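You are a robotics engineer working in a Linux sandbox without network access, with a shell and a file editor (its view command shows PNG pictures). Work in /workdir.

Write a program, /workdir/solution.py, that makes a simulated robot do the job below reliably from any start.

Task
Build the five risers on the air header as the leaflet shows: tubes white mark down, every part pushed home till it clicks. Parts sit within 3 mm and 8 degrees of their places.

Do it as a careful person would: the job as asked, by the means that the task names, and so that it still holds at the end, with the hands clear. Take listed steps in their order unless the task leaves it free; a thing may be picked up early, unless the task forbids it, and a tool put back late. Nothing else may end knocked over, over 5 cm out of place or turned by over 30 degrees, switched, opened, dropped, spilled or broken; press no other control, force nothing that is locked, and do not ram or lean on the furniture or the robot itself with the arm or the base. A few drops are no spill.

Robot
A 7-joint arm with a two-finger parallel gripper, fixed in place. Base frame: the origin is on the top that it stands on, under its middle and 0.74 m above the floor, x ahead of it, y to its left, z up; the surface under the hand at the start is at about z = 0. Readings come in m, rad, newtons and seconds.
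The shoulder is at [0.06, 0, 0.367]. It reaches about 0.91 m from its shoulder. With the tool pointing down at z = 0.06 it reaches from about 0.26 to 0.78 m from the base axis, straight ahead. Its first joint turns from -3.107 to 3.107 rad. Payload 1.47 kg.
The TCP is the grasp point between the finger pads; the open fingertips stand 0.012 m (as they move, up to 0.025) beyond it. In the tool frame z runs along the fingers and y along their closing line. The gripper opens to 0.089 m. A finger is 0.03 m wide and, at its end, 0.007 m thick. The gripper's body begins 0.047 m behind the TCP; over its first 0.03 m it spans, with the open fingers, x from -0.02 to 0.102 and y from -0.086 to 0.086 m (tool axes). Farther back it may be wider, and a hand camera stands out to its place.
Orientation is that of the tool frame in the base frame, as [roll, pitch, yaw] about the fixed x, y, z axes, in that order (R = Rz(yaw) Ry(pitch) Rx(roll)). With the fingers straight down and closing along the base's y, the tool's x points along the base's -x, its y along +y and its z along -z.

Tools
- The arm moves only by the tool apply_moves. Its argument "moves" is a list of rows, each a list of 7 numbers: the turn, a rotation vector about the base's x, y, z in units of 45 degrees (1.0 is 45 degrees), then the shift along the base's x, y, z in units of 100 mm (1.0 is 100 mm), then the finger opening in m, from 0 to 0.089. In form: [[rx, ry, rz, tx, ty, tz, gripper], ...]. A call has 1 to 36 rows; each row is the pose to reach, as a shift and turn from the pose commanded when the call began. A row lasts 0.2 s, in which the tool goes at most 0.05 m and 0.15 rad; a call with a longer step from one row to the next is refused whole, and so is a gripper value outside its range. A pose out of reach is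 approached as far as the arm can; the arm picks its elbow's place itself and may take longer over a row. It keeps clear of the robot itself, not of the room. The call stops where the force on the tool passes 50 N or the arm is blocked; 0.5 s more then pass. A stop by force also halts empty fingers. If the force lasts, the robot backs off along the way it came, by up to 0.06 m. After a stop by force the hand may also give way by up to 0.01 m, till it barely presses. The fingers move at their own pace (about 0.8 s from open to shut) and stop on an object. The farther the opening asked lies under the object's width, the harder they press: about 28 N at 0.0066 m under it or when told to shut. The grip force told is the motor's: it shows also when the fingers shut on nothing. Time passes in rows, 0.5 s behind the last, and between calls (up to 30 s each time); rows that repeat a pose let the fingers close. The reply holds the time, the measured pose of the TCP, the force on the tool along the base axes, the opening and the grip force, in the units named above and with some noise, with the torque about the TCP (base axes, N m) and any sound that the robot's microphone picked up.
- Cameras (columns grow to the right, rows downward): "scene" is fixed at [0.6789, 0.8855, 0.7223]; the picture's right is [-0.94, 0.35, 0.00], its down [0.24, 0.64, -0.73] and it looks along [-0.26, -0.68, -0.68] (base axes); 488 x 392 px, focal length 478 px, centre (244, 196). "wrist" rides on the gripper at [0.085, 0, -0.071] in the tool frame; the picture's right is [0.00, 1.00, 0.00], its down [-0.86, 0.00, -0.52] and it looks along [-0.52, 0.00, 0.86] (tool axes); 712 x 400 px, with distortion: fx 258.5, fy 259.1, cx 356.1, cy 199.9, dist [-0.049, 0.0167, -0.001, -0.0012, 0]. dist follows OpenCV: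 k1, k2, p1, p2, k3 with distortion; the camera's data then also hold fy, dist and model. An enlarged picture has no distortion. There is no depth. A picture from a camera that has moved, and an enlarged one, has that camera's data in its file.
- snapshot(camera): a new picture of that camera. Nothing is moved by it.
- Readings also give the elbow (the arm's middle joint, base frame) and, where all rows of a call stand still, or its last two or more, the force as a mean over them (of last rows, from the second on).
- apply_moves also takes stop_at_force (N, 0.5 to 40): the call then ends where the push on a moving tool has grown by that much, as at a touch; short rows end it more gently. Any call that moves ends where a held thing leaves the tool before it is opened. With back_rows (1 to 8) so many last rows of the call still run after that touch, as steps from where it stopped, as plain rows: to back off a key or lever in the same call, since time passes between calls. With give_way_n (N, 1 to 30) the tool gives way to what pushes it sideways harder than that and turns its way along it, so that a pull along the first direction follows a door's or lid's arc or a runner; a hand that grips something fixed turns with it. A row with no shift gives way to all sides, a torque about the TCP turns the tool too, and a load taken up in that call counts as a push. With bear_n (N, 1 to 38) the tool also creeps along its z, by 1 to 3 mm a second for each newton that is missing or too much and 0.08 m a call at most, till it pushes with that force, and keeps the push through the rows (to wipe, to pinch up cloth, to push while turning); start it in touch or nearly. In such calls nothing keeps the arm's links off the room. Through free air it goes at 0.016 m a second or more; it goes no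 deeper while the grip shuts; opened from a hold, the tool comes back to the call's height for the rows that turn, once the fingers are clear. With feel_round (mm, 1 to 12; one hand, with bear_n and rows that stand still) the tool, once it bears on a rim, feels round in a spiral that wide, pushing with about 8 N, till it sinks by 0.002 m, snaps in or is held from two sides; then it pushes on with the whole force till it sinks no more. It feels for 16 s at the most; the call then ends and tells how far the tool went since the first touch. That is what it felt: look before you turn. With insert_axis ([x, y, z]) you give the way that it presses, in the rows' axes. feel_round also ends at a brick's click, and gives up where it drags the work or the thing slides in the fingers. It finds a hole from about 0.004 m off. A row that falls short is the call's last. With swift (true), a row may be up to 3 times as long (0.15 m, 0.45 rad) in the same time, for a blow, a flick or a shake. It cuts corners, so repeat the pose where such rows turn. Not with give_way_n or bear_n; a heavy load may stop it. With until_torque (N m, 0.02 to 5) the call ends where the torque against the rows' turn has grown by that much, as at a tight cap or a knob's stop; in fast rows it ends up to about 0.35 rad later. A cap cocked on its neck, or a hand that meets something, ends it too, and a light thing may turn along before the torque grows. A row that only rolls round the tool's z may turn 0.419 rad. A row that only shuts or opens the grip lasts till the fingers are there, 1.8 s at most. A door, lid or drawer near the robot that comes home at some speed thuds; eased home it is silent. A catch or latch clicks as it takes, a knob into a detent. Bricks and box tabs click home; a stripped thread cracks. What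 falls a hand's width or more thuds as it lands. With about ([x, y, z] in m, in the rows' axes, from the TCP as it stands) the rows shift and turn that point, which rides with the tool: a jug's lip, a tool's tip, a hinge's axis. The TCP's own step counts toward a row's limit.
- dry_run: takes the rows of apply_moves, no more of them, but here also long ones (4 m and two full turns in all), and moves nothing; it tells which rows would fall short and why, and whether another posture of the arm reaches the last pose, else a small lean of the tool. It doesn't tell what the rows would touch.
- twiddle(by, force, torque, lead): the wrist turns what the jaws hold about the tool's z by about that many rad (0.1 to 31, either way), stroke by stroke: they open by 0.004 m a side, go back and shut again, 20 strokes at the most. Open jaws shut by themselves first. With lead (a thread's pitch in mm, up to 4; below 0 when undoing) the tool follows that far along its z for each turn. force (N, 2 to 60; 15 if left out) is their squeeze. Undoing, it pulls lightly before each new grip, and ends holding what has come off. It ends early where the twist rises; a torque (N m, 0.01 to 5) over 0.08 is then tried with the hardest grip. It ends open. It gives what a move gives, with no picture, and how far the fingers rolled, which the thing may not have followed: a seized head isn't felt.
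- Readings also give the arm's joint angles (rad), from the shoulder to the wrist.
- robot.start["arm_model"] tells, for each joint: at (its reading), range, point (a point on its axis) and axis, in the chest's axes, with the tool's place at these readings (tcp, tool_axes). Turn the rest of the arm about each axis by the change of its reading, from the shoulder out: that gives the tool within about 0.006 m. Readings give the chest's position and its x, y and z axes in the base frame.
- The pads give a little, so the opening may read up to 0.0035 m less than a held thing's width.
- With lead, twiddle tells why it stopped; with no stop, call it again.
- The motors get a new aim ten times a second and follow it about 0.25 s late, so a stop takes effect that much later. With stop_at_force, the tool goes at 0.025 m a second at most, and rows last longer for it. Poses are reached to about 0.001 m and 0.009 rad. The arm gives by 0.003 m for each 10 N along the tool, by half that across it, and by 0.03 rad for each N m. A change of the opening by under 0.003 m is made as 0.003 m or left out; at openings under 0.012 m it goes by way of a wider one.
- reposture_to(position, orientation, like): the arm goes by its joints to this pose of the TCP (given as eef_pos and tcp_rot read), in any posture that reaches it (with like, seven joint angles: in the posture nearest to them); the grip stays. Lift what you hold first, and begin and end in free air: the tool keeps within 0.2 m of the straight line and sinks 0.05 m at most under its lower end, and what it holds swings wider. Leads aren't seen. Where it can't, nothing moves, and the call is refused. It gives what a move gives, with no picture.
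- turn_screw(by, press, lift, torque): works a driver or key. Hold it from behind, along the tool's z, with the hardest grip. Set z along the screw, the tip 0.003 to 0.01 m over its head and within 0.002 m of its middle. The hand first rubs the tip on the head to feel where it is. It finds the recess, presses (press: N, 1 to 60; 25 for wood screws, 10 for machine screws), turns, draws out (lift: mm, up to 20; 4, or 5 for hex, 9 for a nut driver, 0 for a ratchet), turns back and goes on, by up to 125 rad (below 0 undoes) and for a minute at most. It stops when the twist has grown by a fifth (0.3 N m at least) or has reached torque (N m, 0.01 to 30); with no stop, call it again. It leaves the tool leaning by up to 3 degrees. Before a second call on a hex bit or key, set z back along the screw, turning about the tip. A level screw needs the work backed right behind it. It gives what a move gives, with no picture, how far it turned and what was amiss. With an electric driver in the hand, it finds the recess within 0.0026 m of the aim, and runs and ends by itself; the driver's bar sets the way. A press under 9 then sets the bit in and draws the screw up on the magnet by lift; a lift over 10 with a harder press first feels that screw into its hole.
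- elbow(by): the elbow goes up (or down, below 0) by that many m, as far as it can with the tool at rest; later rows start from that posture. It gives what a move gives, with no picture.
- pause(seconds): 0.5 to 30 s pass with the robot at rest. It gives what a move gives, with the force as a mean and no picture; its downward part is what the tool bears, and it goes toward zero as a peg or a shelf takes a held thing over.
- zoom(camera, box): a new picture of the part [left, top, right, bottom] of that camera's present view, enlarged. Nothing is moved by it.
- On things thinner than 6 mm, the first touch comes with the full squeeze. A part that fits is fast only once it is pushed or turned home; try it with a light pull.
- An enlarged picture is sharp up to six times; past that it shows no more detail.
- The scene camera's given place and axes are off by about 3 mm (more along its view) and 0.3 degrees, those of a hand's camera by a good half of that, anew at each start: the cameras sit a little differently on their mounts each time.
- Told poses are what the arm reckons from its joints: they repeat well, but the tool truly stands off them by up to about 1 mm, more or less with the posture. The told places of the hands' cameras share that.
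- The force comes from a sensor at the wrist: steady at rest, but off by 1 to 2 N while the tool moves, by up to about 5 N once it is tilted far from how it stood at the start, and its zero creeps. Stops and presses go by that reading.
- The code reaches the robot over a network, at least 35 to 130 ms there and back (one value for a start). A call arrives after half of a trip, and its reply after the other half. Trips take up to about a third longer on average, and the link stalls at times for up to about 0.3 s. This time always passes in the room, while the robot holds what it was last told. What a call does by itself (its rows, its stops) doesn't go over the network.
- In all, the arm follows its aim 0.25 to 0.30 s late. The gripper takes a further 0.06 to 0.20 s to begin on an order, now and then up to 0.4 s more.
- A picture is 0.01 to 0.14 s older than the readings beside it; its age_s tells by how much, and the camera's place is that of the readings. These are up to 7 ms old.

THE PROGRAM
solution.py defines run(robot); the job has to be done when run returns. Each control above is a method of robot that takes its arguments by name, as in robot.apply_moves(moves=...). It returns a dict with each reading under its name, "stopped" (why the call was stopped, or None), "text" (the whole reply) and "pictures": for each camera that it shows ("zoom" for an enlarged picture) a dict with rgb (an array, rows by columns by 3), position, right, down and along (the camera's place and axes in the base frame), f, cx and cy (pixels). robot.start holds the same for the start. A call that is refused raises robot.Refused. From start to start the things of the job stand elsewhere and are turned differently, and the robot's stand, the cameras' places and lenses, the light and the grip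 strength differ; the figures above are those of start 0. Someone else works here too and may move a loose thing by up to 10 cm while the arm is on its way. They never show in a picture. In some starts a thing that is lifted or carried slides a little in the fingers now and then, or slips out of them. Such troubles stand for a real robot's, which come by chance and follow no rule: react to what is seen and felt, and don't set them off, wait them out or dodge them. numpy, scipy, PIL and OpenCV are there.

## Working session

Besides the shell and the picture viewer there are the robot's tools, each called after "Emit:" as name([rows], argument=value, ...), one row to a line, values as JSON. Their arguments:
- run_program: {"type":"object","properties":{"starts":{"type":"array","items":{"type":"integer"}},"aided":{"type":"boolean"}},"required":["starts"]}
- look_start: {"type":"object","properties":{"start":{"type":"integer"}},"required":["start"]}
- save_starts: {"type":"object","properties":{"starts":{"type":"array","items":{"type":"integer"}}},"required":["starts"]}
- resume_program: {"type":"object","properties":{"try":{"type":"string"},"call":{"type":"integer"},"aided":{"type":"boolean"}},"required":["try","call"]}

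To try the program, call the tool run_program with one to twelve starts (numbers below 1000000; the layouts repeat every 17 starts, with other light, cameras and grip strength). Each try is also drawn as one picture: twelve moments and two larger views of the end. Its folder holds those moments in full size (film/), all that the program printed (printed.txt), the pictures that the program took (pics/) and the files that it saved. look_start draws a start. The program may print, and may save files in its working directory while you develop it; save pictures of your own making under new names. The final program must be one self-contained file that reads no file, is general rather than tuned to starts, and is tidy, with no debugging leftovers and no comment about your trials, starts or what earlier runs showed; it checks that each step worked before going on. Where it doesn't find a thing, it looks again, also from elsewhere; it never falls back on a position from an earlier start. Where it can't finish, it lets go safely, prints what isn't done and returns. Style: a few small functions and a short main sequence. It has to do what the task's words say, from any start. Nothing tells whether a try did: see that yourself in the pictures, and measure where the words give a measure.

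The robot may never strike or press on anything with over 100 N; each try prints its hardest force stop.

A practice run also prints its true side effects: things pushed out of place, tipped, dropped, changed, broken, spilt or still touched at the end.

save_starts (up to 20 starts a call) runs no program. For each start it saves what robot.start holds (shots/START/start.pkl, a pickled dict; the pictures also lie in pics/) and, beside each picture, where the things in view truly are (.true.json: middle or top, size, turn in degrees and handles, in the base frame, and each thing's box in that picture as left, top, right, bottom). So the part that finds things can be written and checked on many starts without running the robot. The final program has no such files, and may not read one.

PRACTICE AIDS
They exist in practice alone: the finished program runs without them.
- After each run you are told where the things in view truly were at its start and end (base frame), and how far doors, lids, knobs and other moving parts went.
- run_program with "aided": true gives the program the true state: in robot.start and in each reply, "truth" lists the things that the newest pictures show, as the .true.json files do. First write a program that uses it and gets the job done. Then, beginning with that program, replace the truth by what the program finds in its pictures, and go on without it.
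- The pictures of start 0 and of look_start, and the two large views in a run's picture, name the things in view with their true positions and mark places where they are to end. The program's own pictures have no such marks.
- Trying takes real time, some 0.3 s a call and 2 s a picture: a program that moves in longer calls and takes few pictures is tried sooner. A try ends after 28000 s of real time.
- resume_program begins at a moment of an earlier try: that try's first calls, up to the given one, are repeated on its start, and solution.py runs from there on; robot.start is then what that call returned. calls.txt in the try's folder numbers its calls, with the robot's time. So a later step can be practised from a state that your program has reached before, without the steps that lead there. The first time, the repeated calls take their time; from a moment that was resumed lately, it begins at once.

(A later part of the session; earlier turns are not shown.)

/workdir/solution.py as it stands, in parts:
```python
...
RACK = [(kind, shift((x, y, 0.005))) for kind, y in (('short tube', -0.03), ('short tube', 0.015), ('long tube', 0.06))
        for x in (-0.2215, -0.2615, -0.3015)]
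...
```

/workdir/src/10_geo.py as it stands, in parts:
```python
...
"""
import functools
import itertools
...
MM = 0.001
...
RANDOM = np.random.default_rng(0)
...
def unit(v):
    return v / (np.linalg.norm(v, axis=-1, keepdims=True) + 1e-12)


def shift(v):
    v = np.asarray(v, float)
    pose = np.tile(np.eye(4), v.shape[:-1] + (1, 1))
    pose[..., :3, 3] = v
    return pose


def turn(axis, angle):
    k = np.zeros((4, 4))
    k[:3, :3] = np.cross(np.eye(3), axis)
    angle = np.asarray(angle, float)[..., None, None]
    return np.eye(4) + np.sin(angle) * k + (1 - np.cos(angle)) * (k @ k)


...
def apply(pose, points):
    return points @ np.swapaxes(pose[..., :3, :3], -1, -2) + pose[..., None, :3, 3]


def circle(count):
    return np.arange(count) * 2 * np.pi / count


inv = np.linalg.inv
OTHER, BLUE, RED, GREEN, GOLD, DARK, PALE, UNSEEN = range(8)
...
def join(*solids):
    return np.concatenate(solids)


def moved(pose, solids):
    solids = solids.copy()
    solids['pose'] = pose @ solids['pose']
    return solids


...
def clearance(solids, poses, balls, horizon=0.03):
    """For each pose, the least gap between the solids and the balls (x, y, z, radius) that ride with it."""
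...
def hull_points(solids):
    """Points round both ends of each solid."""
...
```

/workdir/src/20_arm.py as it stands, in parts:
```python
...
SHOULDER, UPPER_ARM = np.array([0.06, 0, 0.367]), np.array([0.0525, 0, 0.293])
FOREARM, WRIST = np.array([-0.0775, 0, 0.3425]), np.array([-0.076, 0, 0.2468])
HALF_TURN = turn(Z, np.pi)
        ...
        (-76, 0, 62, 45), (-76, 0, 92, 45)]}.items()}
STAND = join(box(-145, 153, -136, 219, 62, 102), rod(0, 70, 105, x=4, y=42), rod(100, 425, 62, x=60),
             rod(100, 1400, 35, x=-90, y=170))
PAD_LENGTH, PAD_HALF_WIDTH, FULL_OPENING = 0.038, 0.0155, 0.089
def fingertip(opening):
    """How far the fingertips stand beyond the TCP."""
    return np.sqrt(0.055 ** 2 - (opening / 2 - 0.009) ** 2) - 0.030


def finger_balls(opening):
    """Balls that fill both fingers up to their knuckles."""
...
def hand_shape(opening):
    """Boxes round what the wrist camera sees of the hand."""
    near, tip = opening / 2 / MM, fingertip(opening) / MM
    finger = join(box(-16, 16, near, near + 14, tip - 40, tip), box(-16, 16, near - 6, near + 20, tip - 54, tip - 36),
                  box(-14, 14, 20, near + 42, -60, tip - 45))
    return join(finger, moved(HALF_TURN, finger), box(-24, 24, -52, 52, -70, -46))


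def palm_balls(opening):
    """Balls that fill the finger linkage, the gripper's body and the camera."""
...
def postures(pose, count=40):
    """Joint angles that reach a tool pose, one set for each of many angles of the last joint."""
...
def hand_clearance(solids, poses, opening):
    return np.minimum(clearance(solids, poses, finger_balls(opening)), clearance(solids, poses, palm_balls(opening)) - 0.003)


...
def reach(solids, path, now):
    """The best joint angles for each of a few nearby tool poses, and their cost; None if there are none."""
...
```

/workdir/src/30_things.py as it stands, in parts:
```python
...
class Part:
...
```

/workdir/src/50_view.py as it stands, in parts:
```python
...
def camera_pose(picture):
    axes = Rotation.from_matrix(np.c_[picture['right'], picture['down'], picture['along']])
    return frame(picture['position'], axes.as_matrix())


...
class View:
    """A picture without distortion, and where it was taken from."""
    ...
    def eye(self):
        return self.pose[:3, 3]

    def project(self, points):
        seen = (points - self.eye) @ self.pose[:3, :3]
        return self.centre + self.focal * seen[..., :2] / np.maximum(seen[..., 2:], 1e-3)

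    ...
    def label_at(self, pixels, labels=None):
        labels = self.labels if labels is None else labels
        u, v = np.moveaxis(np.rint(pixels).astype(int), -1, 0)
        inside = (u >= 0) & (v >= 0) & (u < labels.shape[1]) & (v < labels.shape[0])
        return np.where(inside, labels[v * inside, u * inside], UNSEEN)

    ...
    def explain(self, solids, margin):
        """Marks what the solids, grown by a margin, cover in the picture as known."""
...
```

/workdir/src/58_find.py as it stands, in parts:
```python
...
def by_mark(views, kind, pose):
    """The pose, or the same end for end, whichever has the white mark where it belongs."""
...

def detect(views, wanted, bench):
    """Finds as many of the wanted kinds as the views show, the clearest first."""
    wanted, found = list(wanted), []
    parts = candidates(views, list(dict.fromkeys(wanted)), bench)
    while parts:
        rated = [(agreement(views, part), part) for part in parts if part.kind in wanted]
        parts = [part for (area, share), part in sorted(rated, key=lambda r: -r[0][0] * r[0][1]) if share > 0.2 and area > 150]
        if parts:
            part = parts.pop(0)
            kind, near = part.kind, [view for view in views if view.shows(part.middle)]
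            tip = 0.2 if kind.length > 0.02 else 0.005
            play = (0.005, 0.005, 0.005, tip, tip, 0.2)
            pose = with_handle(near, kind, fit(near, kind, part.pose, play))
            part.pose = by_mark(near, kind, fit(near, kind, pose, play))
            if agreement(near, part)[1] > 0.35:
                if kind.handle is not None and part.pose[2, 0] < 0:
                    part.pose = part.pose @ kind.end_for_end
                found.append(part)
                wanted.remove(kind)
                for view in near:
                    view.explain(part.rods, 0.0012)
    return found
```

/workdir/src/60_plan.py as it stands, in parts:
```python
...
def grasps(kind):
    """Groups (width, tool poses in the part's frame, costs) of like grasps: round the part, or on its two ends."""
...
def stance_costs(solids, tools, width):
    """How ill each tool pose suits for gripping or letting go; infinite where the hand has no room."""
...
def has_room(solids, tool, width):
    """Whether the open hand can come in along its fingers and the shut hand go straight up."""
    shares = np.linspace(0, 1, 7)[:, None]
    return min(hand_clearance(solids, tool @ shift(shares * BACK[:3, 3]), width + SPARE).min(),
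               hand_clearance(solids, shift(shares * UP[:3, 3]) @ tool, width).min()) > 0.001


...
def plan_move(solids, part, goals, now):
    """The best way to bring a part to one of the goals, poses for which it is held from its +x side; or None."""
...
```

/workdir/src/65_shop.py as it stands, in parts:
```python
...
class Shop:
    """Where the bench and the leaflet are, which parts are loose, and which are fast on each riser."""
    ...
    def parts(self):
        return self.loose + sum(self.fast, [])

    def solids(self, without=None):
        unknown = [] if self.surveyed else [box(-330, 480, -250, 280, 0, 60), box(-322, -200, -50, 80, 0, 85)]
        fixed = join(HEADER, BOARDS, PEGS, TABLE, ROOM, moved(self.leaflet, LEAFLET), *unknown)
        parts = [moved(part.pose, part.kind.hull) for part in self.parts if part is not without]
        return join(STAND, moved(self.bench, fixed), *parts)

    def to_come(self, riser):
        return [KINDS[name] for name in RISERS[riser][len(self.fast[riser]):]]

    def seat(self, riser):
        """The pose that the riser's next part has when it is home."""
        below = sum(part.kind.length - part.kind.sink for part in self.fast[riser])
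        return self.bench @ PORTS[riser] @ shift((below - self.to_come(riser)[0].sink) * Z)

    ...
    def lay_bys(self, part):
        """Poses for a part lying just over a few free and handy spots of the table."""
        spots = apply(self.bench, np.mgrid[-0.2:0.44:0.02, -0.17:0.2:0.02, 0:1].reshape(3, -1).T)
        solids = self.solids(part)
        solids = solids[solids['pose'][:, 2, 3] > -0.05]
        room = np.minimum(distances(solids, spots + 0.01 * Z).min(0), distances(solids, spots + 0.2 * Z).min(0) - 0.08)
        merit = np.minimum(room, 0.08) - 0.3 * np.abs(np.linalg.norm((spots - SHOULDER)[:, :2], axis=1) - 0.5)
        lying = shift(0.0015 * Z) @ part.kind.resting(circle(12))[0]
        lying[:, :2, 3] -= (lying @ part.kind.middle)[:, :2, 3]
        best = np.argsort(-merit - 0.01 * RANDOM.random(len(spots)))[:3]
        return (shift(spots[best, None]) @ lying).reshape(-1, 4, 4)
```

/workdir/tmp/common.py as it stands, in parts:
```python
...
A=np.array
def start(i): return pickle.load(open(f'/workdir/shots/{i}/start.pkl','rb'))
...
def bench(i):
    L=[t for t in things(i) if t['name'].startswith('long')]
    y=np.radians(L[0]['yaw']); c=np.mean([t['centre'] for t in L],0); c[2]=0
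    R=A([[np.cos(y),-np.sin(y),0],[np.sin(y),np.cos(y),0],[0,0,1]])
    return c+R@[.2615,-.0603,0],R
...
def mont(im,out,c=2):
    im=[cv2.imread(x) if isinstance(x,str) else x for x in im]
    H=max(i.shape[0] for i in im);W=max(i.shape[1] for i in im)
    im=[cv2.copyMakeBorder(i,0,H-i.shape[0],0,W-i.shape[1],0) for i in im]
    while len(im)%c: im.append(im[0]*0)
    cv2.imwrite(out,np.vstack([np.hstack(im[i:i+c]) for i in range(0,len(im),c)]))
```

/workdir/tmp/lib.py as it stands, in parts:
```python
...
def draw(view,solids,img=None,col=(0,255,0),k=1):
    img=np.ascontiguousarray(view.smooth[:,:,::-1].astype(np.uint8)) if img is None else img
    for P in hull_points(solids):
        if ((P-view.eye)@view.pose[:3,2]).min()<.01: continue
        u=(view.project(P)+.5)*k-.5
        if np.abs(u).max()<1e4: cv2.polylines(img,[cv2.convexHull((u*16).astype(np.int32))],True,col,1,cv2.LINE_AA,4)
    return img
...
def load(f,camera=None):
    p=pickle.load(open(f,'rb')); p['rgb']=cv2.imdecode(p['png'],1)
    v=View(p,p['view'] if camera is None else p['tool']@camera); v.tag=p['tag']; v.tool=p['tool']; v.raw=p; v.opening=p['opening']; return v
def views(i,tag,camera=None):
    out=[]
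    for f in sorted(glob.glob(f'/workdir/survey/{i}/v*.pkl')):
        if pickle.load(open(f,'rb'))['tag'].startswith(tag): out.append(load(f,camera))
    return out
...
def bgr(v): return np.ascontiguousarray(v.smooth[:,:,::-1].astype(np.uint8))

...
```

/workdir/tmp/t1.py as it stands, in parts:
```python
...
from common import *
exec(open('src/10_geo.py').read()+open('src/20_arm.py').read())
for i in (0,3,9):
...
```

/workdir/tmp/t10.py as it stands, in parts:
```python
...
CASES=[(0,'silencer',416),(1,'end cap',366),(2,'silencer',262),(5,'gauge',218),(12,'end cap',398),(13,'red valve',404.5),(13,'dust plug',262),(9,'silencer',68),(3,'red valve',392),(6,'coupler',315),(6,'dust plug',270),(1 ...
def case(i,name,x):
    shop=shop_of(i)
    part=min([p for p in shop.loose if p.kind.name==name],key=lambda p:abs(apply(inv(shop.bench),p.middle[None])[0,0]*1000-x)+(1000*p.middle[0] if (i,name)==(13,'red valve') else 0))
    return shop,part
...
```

View /workdir/tmp/a.png

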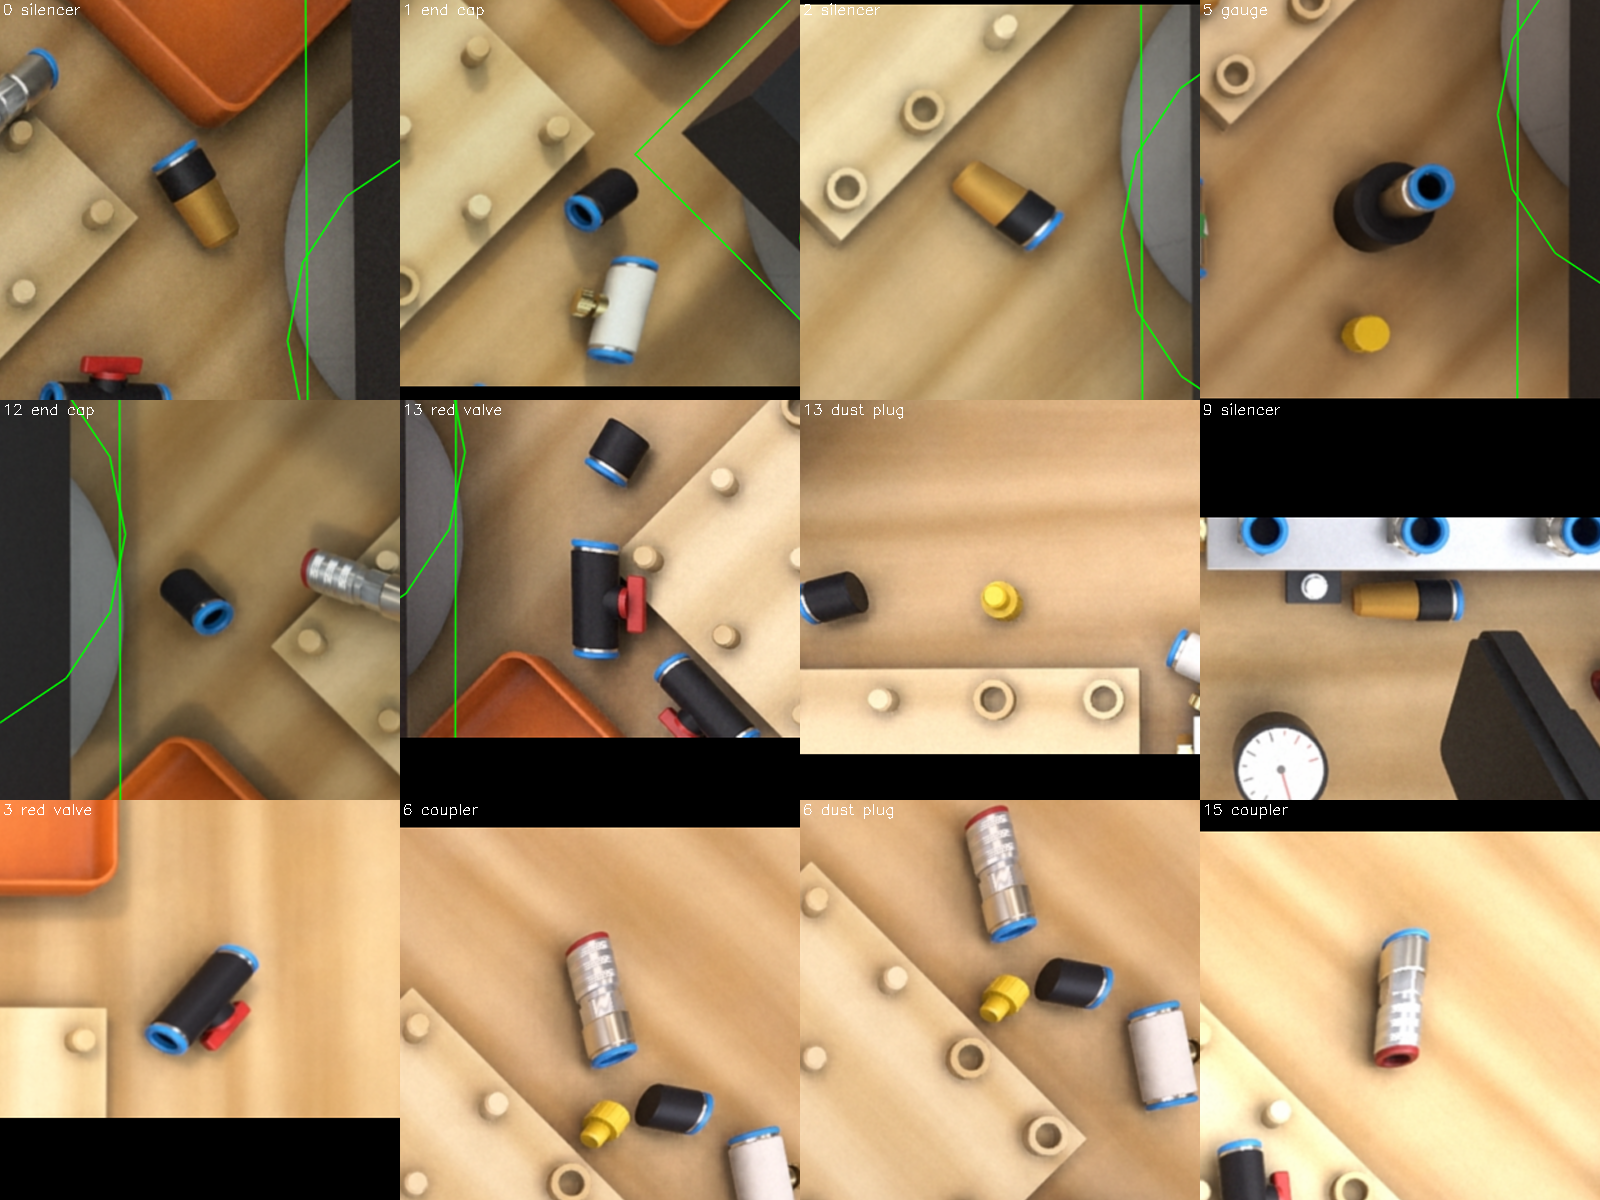

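```bash
cd /workdir && export OMP_NUM_THREADS=1 OPENBLAS_NUM_THREADS=1; cat > tmp/t11.py <<'E'
from lib import *
cal=pickle.load(open('tmp/cal.pkl','rb')); ims=[]
for i in (0,1,2,5,8,12,13,14):
    B,C=cal[i]; V=views(i,'survey',C)
    # for each view: where the dark plate's front edge is, as a ray in the x-z plane; and the side edges
    rows=[];rs=[]
    for v in V:
        v.explain(moved(v.tool,hand_shape(v.opening)),.01)
        for y in np.arange(-.1,.2,.03):
            xs=np.arange(.2,.08,-.0005); P=np.c_[xs,xs*0+y,xs*0+.09]; u=v.project(P); L=v.label_at(u,v.unexplained)
            if (L==UNSEEN).any(): continue
            g=cv2.remap(v.smooth.mean(-1),u[None].astype(np.float32),None,cv2.INTER_LINEAR)[0]; dark=g<g[-10:].mean()+12
            k=len(dark)-np.argmin(dark[::-1]); 
            if dark[-1] and g[-10:].mean()<70 and k<len(xs)-12: rows.append((v.eye[0],v.eye[2],xs[k]))
    R=A(rows)
    if len(R): 
        out=[]
        for e in np.unique(R[:,0].round(3)): 
            m=R[:,0].round(3)==e; out.append('eye %.0f,%.0f: %.1f(%d)'%(e*1000,R[m,1][0]*1000,np.median(R[m,2])*1000,m.sum()))
        print(i,out)
for i in (0,1,3,6):
    p=start(i)['pictures']['scene']; v=View(p,camera_pose(p)); im=cv2.resize(bgr(v),None,fx=3,fy=3,interpolation=cv2.INTER_CUBIC); im=draw(v,STAND,im,k=3)
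    u=(v.project(A([.0,.04,.06]))*3).astype(int); im=cv2.copyMakeBorder(im,400,400,400,400,0); ims.append(im[u[1]+400-230:u[1]+400+230,u[0]+400-350:u[0]+400+350])
mont(ims,'tmp/a.png',2)
E
python tmp/t11.py
```

```text
0 ['eye 361,327: 157.0(1)', 'eye 385,327: 159.5(5)']
1 ['eye 347,329: 155.0(2)']
2 ['eye 292,330: 150.0(1)', 'eye 312,330: 152.5(3)', 'eye 389,329: 159.0(6)']
5 ['eye 312,328: 152.5(3)', 'eye 388,328: 158.0(6)']
8 ['eye 179,329: 140.5(1)', 'eye 180,329: 141.0(1)', 'eye 350,328: 155.5(2)']
12 ['eye 355,329: 155.0(3)', 'eye 378,330: 158.7(2)']
13 ['eye 364,330: 162.0(3)', 'eye 382,330: 158.5(1)']
14 ['eye 351,332: 155.5(2)']
```

View /workdir/tmp/a.png

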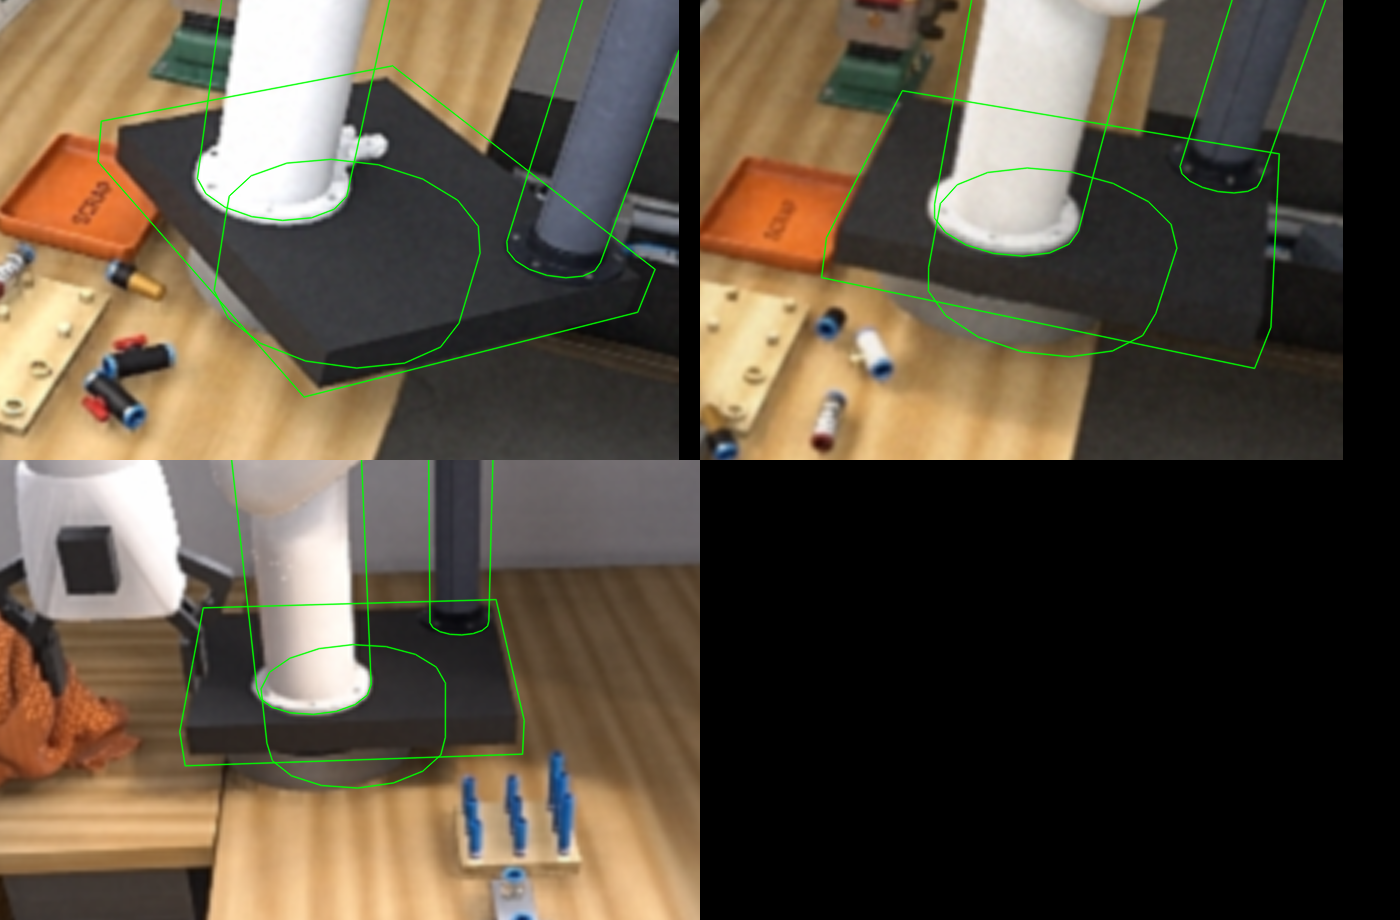

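```bash
cd /workdir && export OMP_NUM_THREADS=1 OPENBLAS_NUM_THREADS=1; sed -i 's/box(-145, 153, -136, 219, 62, 102), rod(0, 70, 105, x=4, y=42), rod(100, 425, 62, x=60),/box(-140, 139, -130, 213, 65, 101), rod(0, 66, 113), rod(100, 425, 62, x=60),/' src/20_arm.py; cat > tmp/t12.py <<'E'
from t10 import *
import collections
def job(c):
    i,name,x=c
    shop,part=case(i,name,x); kind=part.kind; solids=shop.solids(part); q=A(start(i)['joint angles'])
    if name=='dust plug' and i==6: shop.loose=[p for p in shop.loose if p.kind is kind]; solids=shop.solids(part)
    plan=plan_move(solids,part,shop.lay_bys(part),q)
    if plan: return '%s ok %.1f'%(c,plan.cost)
    rolls = turn(Z, np.arctan2(part.pose[2, 1], part.pose[2, 0]) + circle(24))
    around = solids if kind.handle is None else join(solids, moved(part.pose, kind.handle))
    C=collections.Counter(); 
    for width, shapes, costs in grasps(kind):
        T=part.pose @ rolls @ shapes[:, None]; picks = stance_costs(around, T, width)
        for k in np.flatnonzero(np.isfinite(picks).any(0)):
            t=T[picks[:,k].argmin(),k]; C['fits']+=1
            if len(postures(t)): C['ik']+=1
            if reach(around,[t],q): C['clear']+=1
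            if reach(around,[t@BACK,t,UP@t],q): C['path']+=1; C['room']+=has_room(around,t,width)
    return '%s %s'%(c,dict(C))
if __name__=='__main__':
    from multiprocessing import Pool
    with Pool(2) as pool:
        for r in pool.imap(job,CASES): print(r,flush=True)
E
python tmp/t12.py
```

```text
(0, 'silencer', 416) {}
(1, 'end cap', 366) {'fits': 13, 'ik': 13, 'clear': 13, 'path': 13, 'room': np.int64(0)}
(2, 'silencer', 262) ok 6.0
(5, 'gauge', 218) {'fits': 92, 'ik': 92, 'clear': 92, 'path': 79, 'room': np.int64(79)}
(12, 'end cap', 398) {'fits': 3, 'ik': 3, 'clear': 3, 'path': 3, 'room': np.int64(0)}
(13, 'red valve', 404.5) {}
(13, 'dust plug', 262) {}
(9, 'silencer', 68) {}
(3, 'red valve', 392) {'fits': 11}
(6, 'coupler', 315) ok 4.4
(6, 'dust plug', 270) {}
(15, 'coupler', 312) ok 5.0
```

```bash
cd /workdir && cat > src/60_plan.py <<'E'
# ---------------------------------------------------------------- planning grasps

BACK = shift(-0.06 * Z)
DOWNWARD = turn(X, np.pi)
PITCHES = np.radians(np.arange(0, 181, 15))


def pad_lines(width, pitch):
    """Ways for the pads to cross a rod along z at a pitch, from its +x side.

    Each is a tool pose, the lowest and highest points of the rod that the pads cover, and a cost.
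    """
    sin, cos, tip, heights = np.sin(pitch), np.cos(pitch), fingertip(width), np.arange(-0.06, 0.06, 0.0005)
    slant = PAD_HALF_WIDTH * abs(cos)
    for bite in (0.0045, 0.007, slant + 0.010 * sin, max(0.013, 2 * slant * min(1, 1.5 * sin))):
        aside = slant + tip * sin - bite
        across, along = -aside * cos - heights * sin, aside * sin - heights * cos
        covered = heights[(np.abs(across) < PAD_HALF_WIDTH) & (along < tip) & (along > tip - PAD_LENGTH)]
        yield shift(aside * X) @ turn(Y, pitch) @ DOWNWARD, covered[0], covered[-1], 120 * max(0, 0.010 - bite)


def both_ways(jaws, poses, costs):
    """A group of like grasps with the camera to one side and to the other; it should not see the part end on."""
    return [(jaws, turned, costs + (turned[0, 2, :3] @ unit(Z - X)) ** 4) for turned in (poses, poses @ HALF_TURN) if len(poses)]


@functools.cache
def firm_grasps(kind):
    """Groups of grasps square to a round stretch: (shut and open width), tool poses in the part's frame, costs."""
    laps, groups = MM * np.array([7.5, 9, 10.5, 12, 15, 18, 22, 27, 33]), []
    for (low, high, width), pitch in itertools.product(kind.grips, PITCHES):
        options = [(shift(height * Z) @ pose, min(high, height + last) - max(low, height + first), cost)
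                   for pose, first, last, cost in pad_lines(width, pitch) for height in np.r_[high - laps - first, low + laps - last]]
        poses, contacts, costs = (np.array(column) for column in zip(*options))
        good = (contacts > 0.007) & (hand_clearance(kind.body, poses, width + 0.001) > 0)
        groups += both_ways((width, width + 0.010), poses[good], (costs + 100 * np.maximum(0, 0.018 - contacts))[good])
    return groups


@functools.cache
def rough_grasps(kind):
    """Groups of grasps that are narrow, askew or on the two ends: good enough to fetch a part from an awkward place."""
    hull, groups = hull_points(kind.body), []
    points = np.linspace(hull[:, :16], hull[:, 16:], 10).reshape(-1, 3)
    for skew, pitch in itertools.product(np.radians([-75, -45, -30, -15, 0, 15, 30, 45, 75, 90]), PITCHES):
        shut = kind.length if abs(skew) > 1 else 2 * kind.radius
        stations = (kind.length / 2 - 0.005) * np.cos(skew) ** 3 * np.linspace(-1, 1, 7 if abs(skew) < 1 else 1)
        options = [(kind.middle @ shift(station * Z) @ turn(X, skew) @ shift(-(first + last) / 2 * Z) @ pose, cost + 40 * abs(station))
                   for pose, first, last, cost in pad_lines(shut, pitch) for station in stations]
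        poses, costs = (np.array(column) for column in zip(*options))
        x, y, z = np.moveaxis(apply(inv(poses), points), -1, 0)
        needed = 2 * np.where((np.abs(x) < PAD_HALF_WIDTH + 0.002) & (z < 0.027), np.abs(y), 0).max(1) + 0.006
        for spare in (0, 0.005):
            wide = np.median(needed) + spare
            good = (needed <= wide + 0.001) & (hand_clearance(kind.body, poses, shut + 0.001 if skew == 0 else wide) > -0.0005)
            if wide < FULL_OPENING:
                groups += both_ways((min(shut, wide), wide), poses[good], costs[good] + 2.5 - 200 * spare + 3 * abs(np.sin(2 * skew)))
    return groups


def stance_costs(solids, tools, jaws):
    """How ill each tool pose suits for gripping or letting go; infinite where the hand has no room."""
    wrists = (tools @ shift(-WRIST[2] * Z))[..., :3, 3]
    gaps, room = np.zeros((2,) + tools.shape[:-2])
    near = (wrists[..., 2] > 0.07) & (np.linalg.norm(wrists - SHOULDER, axis=-1) < 0.72)
    gaps[near] = clearance(solids, tools[near], np.r_[finger_balls(jaws[0]), finger_balls(jaws[1])])
    room[gaps > 0.0012] = clearance(solids, tools[gaps > 0.0012], palm_balls(jaws[1]))
    outward = (tools[..., :3, 3] - SHOULDER) * (1, 1, 0)
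    easy = unit(unit(outward) * np.clip(np.linalg.norm(outward, axis=-1, keepdims=True) / 0.3 - 1.6, -0.3, 1.5) - Z)
    costs = 1 - (tools[..., :3, 2] * easy).sum(-1) + 300 * np.maximum(0, 0.004 - gaps) + 60 * np.maximum(0, 0.02 - room)
    return np.where(room > 0.005, costs, np.inf)


def lifted(tool, pose):
    """The tool's pose once the part at a pose is clear: straight up if it stands, else also back along the fingers."""
    return shift(0.05 * Z) @ tool if abs(pose[2, 2]) > 0.9 else shift(0.025 * Z) @ tool @ BACK


def has_room(solids, tool, other, opening):
    """Whether the hand can shift from one pose to another."""
    return hand_clearance(solids, shift(np.linspace(0, 1, 7)[:, None] * (other - tool)[:3, 3]) @ tool, opening).min() > 0.001


def best_stance(solids, poses, grasp, costs, jaws, now):
    """Cost, index and postures (backed off, there, lifted) for the part's pose that suits the arm best; or None."""
    found = []
    for i in np.argsort(costs):
        if len(found) == 3 or not np.isfinite(costs[i]):
            break
        tool = poses[i] @ grasp
        path = [tool @ BACK, tool, lifted(tool, poses[i])]
        way = reach(solids, path, now)
        if way and has_room(solids, tool, path[0], jaws[1]) and has_room(solids, tool, path[2], jaws[0]):
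            found.append((costs[i] + way[1], i, way[0]))
    return min(found, key=lambda stance: stance[0], default=None)


Plan = collections.namedtuple('Plan', 'cost part jaws grasp pick_q goal place_q')


def plan_move(solids, part, groups, goals, now):
    """The best Plan to bring a part to one of the goals, which are its poses as held from its +x side; or None."""
    rolls = turn(Z, np.arctan2(part.pose[2, 1], part.pose[2, 0]) + circle(24))
    around = solids if part.kind.handle is None else join(solids, moved(part.pose, part.kind.handle))
    options, plans = [], []
    for jaws, grasps, costs in groups:
        picks = stance_costs(around, part.pose @ rolls @ grasps[:, None], jaws)
        some = np.flatnonzero(np.isfinite(picks).any(1))
        some = some[np.argsort(costs[some] + picks[some].min(1))[:20]]
        places = stance_costs(solids, goals @ grasps[some, None], jaws)
        totals = costs[some] + picks[some].min(1) + places.min(1)
        options += [(totals[i], costs[some[i]], jaws, grasps[some[i]], picks[some[i]], places[i]) for i in np.argsort(totals)[:3]]
    for total, cost, jaws, grasp, picks, places in sorted(options, key=lambda option: option[0]):
        if len(plans) == 8 or not np.isfinite(total):
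            break
        pick = best_stance(around, part.pose @ rolls, grasp, picks, jaws, now)
        place = pick and best_stance(solids, goals, grasp, places, jaws, pick[2][2])
        if place:
            roll = rolls[pick[1]]
            plans.append(Plan(cost + pick[0] + place[0], part, jaws, roll @ grasp, pick[2][0], goals[place[1]] @ inv(roll), place[2][2]))
    return min(plans, key=lambda plan: plan.cost, default=None)


E
python - <<'E'
def sub(f,a,b):
    s=open(f).read(); assert s.count(a)==1,(f,a,s.count(a)); open(f,'w').write(s.replace(a,b))
sub('src/10_geo.py','import functools','import collections\nimport functools')
sub('src/65_shop.py',"""        best = np.argsort(-merit - 0.01 * RANDOM.random(len(spots)))[:3]
        return (shift(spots[best, None]) @ lying).reshape(-1, 4, 4)
""","""        best = np.argsort(-merit - 0.01 * RANDOM.random(len(spots)))[:2]
        return (shift(spots[best, None]) @ lying).reshape(-1, 4, 4)
""")
sub('src/58_find.py',"def detect(views,","""def settled(kind, pose, bench):
    \"\"\"The pose, put level on the table or the pegboard if it nearly is.\"\"\"
    tilt, middle = np.arccos(np.clip(pose[2, 2], -1, 1)), shift((pose @ kind.middle)[:3, 3])
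    for steady in (0, kind.lean, np.pi):
        if abs(tilt - steady) < 0.08:
            pose = middle @ turn(unit(np.cross(Z, pose[:3, 2])), steady - tilt) @ inv(middle) @ pose
    lowest = apply(inv(bench) @ pose, hull_points(kind.body))[..., 2].min()
    return next((shift((level - lowest) * Z) @ pose for level in (0, 0.010) if abs(level - lowest) < 0.003), pose)


def detect(views,""")
sub('src/58_find.py',"by_mark(near, kind, fit(near, kind, pose, play))","settled(kind, by_mark(near, kind, fit(near, kind, pose, play)), bench)")
E
cat > tmp/t9.py <<'E'
from lib import *
cal=pickle.load(open('tmp/cal.pkl','rb')); PP=pickle.load(open('tmp/parts.pkl','rb'))
def shop_of(i):
    B,C=cal[i]; F=first(i); shop=Shop(B,B@inv(F['bench'])@F['leaflet']); shop.surveyed=True
    shop.loose=[Part(KINDS[k],B@p) for k,p in RACK]+[Part(KINDS[k],settled(KINDS[k],p,B)) for k,p in PP[i]]
    return shop
def desc(plan):
    g=plan.grasp; T=plan.part.pose@g
    return 'b%.0f sk%.0f t%.0f r%.0f %.1f'%(np.degrees(np.arccos(-g[2,2]))*(1 if g[2,0]<=1e-6 else -1),np.degrees(np.arcsin(np.clip(g[2,1],-1,1))),np.degrees(np.arccos(-T[2,2])),np.degrees(np.arcsin(T[2,1])),plan.cost)
def job(i):
    shop=shop_of(i); q=A(start(i)['joint angles']); out='%d:'%i; t=time.time()
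    while any(shop.to_come(r) for r in range(5)):
        r=min([r for r in range(5) if shop.to_come(r)],key=lambda r:shop.seat(r)[2,3]+shop.to_come(r)[0].length)
        kind=shop.to_come(r)[0]; seat=shop.seat(r); plan=None; goals=seat@shift(.003*Z)@turn(Z,circle(24))
        for part in sorted([p for p in shop.loose if p.kind is kind],key=lambda p:np.linalg.norm(p.middle-shop.bench[:3,3])):
            plan=plan_move(shop.solids(part),part,firm_grasps(kind),goals,q)
            if plan: break
        if plan:
            if plan.cost>6: out+=' %s %s;'%(kind.name[:3],desc(plan))
        elif (plan:=plan_move(shop.solids(part),part,firm_grasps(kind)+rough_grasps(kind),shop.lay_bys(part),q)):
            out+=' [%s %s'%(kind.name[:3],desc(plan)); part.pose=shift(-.0015*Z)@plan.goal; p2=plan_move(shop.solids(part),part,firm_grasps(kind),goals,q)
            out+='->%s]'%('%.1f'%p2.cost if p2 else '**NONE**')
        else: out+=' **%s NONE r%.2f t%.0f b%s**'%(kind.name,np.linalg.norm((part.middle-SHOULDER)[:2]),np.degrees(np.arccos(part.pose[2,2])),(apply(inv(shop.bench),part.middle[None])[0]*1000).round())
        shop.loose.remove(part); part.pose=seat; shop.fast[r].append(part)
    return out+' %.0fs'%(time.time()-t)
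if __name__=='__main__':
    from multiprocessing import Pool
    S=[int(a) for a in sys.argv[1:]] or range(17)
    with Pool(2) as pool:
        for r in pool.imap(job,S): print(r,flush=True)
E
cat > tmp/t12.py <<'E'
from t10 import *
import collections
def job(c):
    i,name,x=c; t0=time.time()
    shop,part=case(i,name,x); kind=part.kind; solids=shop.solids(part); q=A(start(i)['joint angles'])
    if name=='dust plug' and i==6: shop.loose=[p for p in shop.loose if p.kind is kind]; solids=shop.solids(part)
    G=firm_grasps(kind)+rough_grasps(kind)
    plan=plan_move(solids,part,G,shop.lay_bys(part),q)
    if plan: return '%s ok %s %s %.0fs'%(c,desc(plan),A(plan.jaws),time.time()-t0)
    rolls = turn(Z, np.arctan2(part.pose[2, 1], part.pose[2, 0]) + circle(24))
    around = solids if kind.handle is None else join(solids, moved(part.pose, kind.handle))
    C=collections.Counter(); 
    for jaws, shapes, costs in G:
        T=part.pose @ rolls @ shapes[:, None]; picks = stance_costs(around, T, jaws)
        for k in np.flatnonzero(np.isfinite(picks).any(0)):
            t=T[picks[:,k].argmin(),k]; C['fits']+=1
            if len(postures(t)): C['ik']+=1
            if reach(around,[t],q): C['clear']+=1
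            if reach(around,[t@BACK,t,lifted(t,part.pose)],q): C['path']+=1; C['room']+=has_room(around,t,t@BACK,jaws[1]) and has_room(around,t,lifted(t,part.pose),jaws[0])
    return '%s %s'%(c,dict(C))
if __name__=='__main__':
    from multiprocessing import Pool
    with Pool(2) as pool:
        for r in pool.imap(job,CASES): print(r,flush=True)
E
export OMP_NUM_THREADS=1 OPENBLAS_NUM_THREADS=1; time python tmp/t12.py
```

```text
(0, 'silencer', 416) {}
(1, 'end cap', 366) ok b-135 sk0 t45 r-0 4.8 [0.021 0.031] 4s
(2, 'silencer', 262) ok b45 sk0 t50 r0 5.4 [0.021 0.031] 3s
(5, 'gauge', 218) ok b-135 sk0 t45 r0 8.4 [0.042 0.053] 4s
(12, 'end cap', 398) ok b90 sk90 t60 r0 7.6 [0.026 0.032] 3s
(13, 'red valve', 404.5) ok b-103 sk-75 t58 r12 10.9 [0.056 0.066] 5s
(13, 'dust plug', 262) {'fits': 68, 'ik': 68, 'clear': 68, 'path': 68, 'room': np.int64(68)}
(9, 'silencer', 68) {}
(3, 'red valve', 392) ok b79 sk-75 t45 r-0 9.0 [0.056 0.071] 2s
(6, 'coupler', 315) ok b-120 sk0 t30 r-0 4.3 [0.021 0.031] 2s
(6, 'dust plug', 270) ok b-119 sk15 t30 r-0 7.1 [0.017 0.033] 1s
(15, 'coupler', 312) ok b60 sk0 t30 r-0 4.6 [0.019 0.029] 1s
real	0m23.223s
user	0m32.528s
sys	0m11.594s
```

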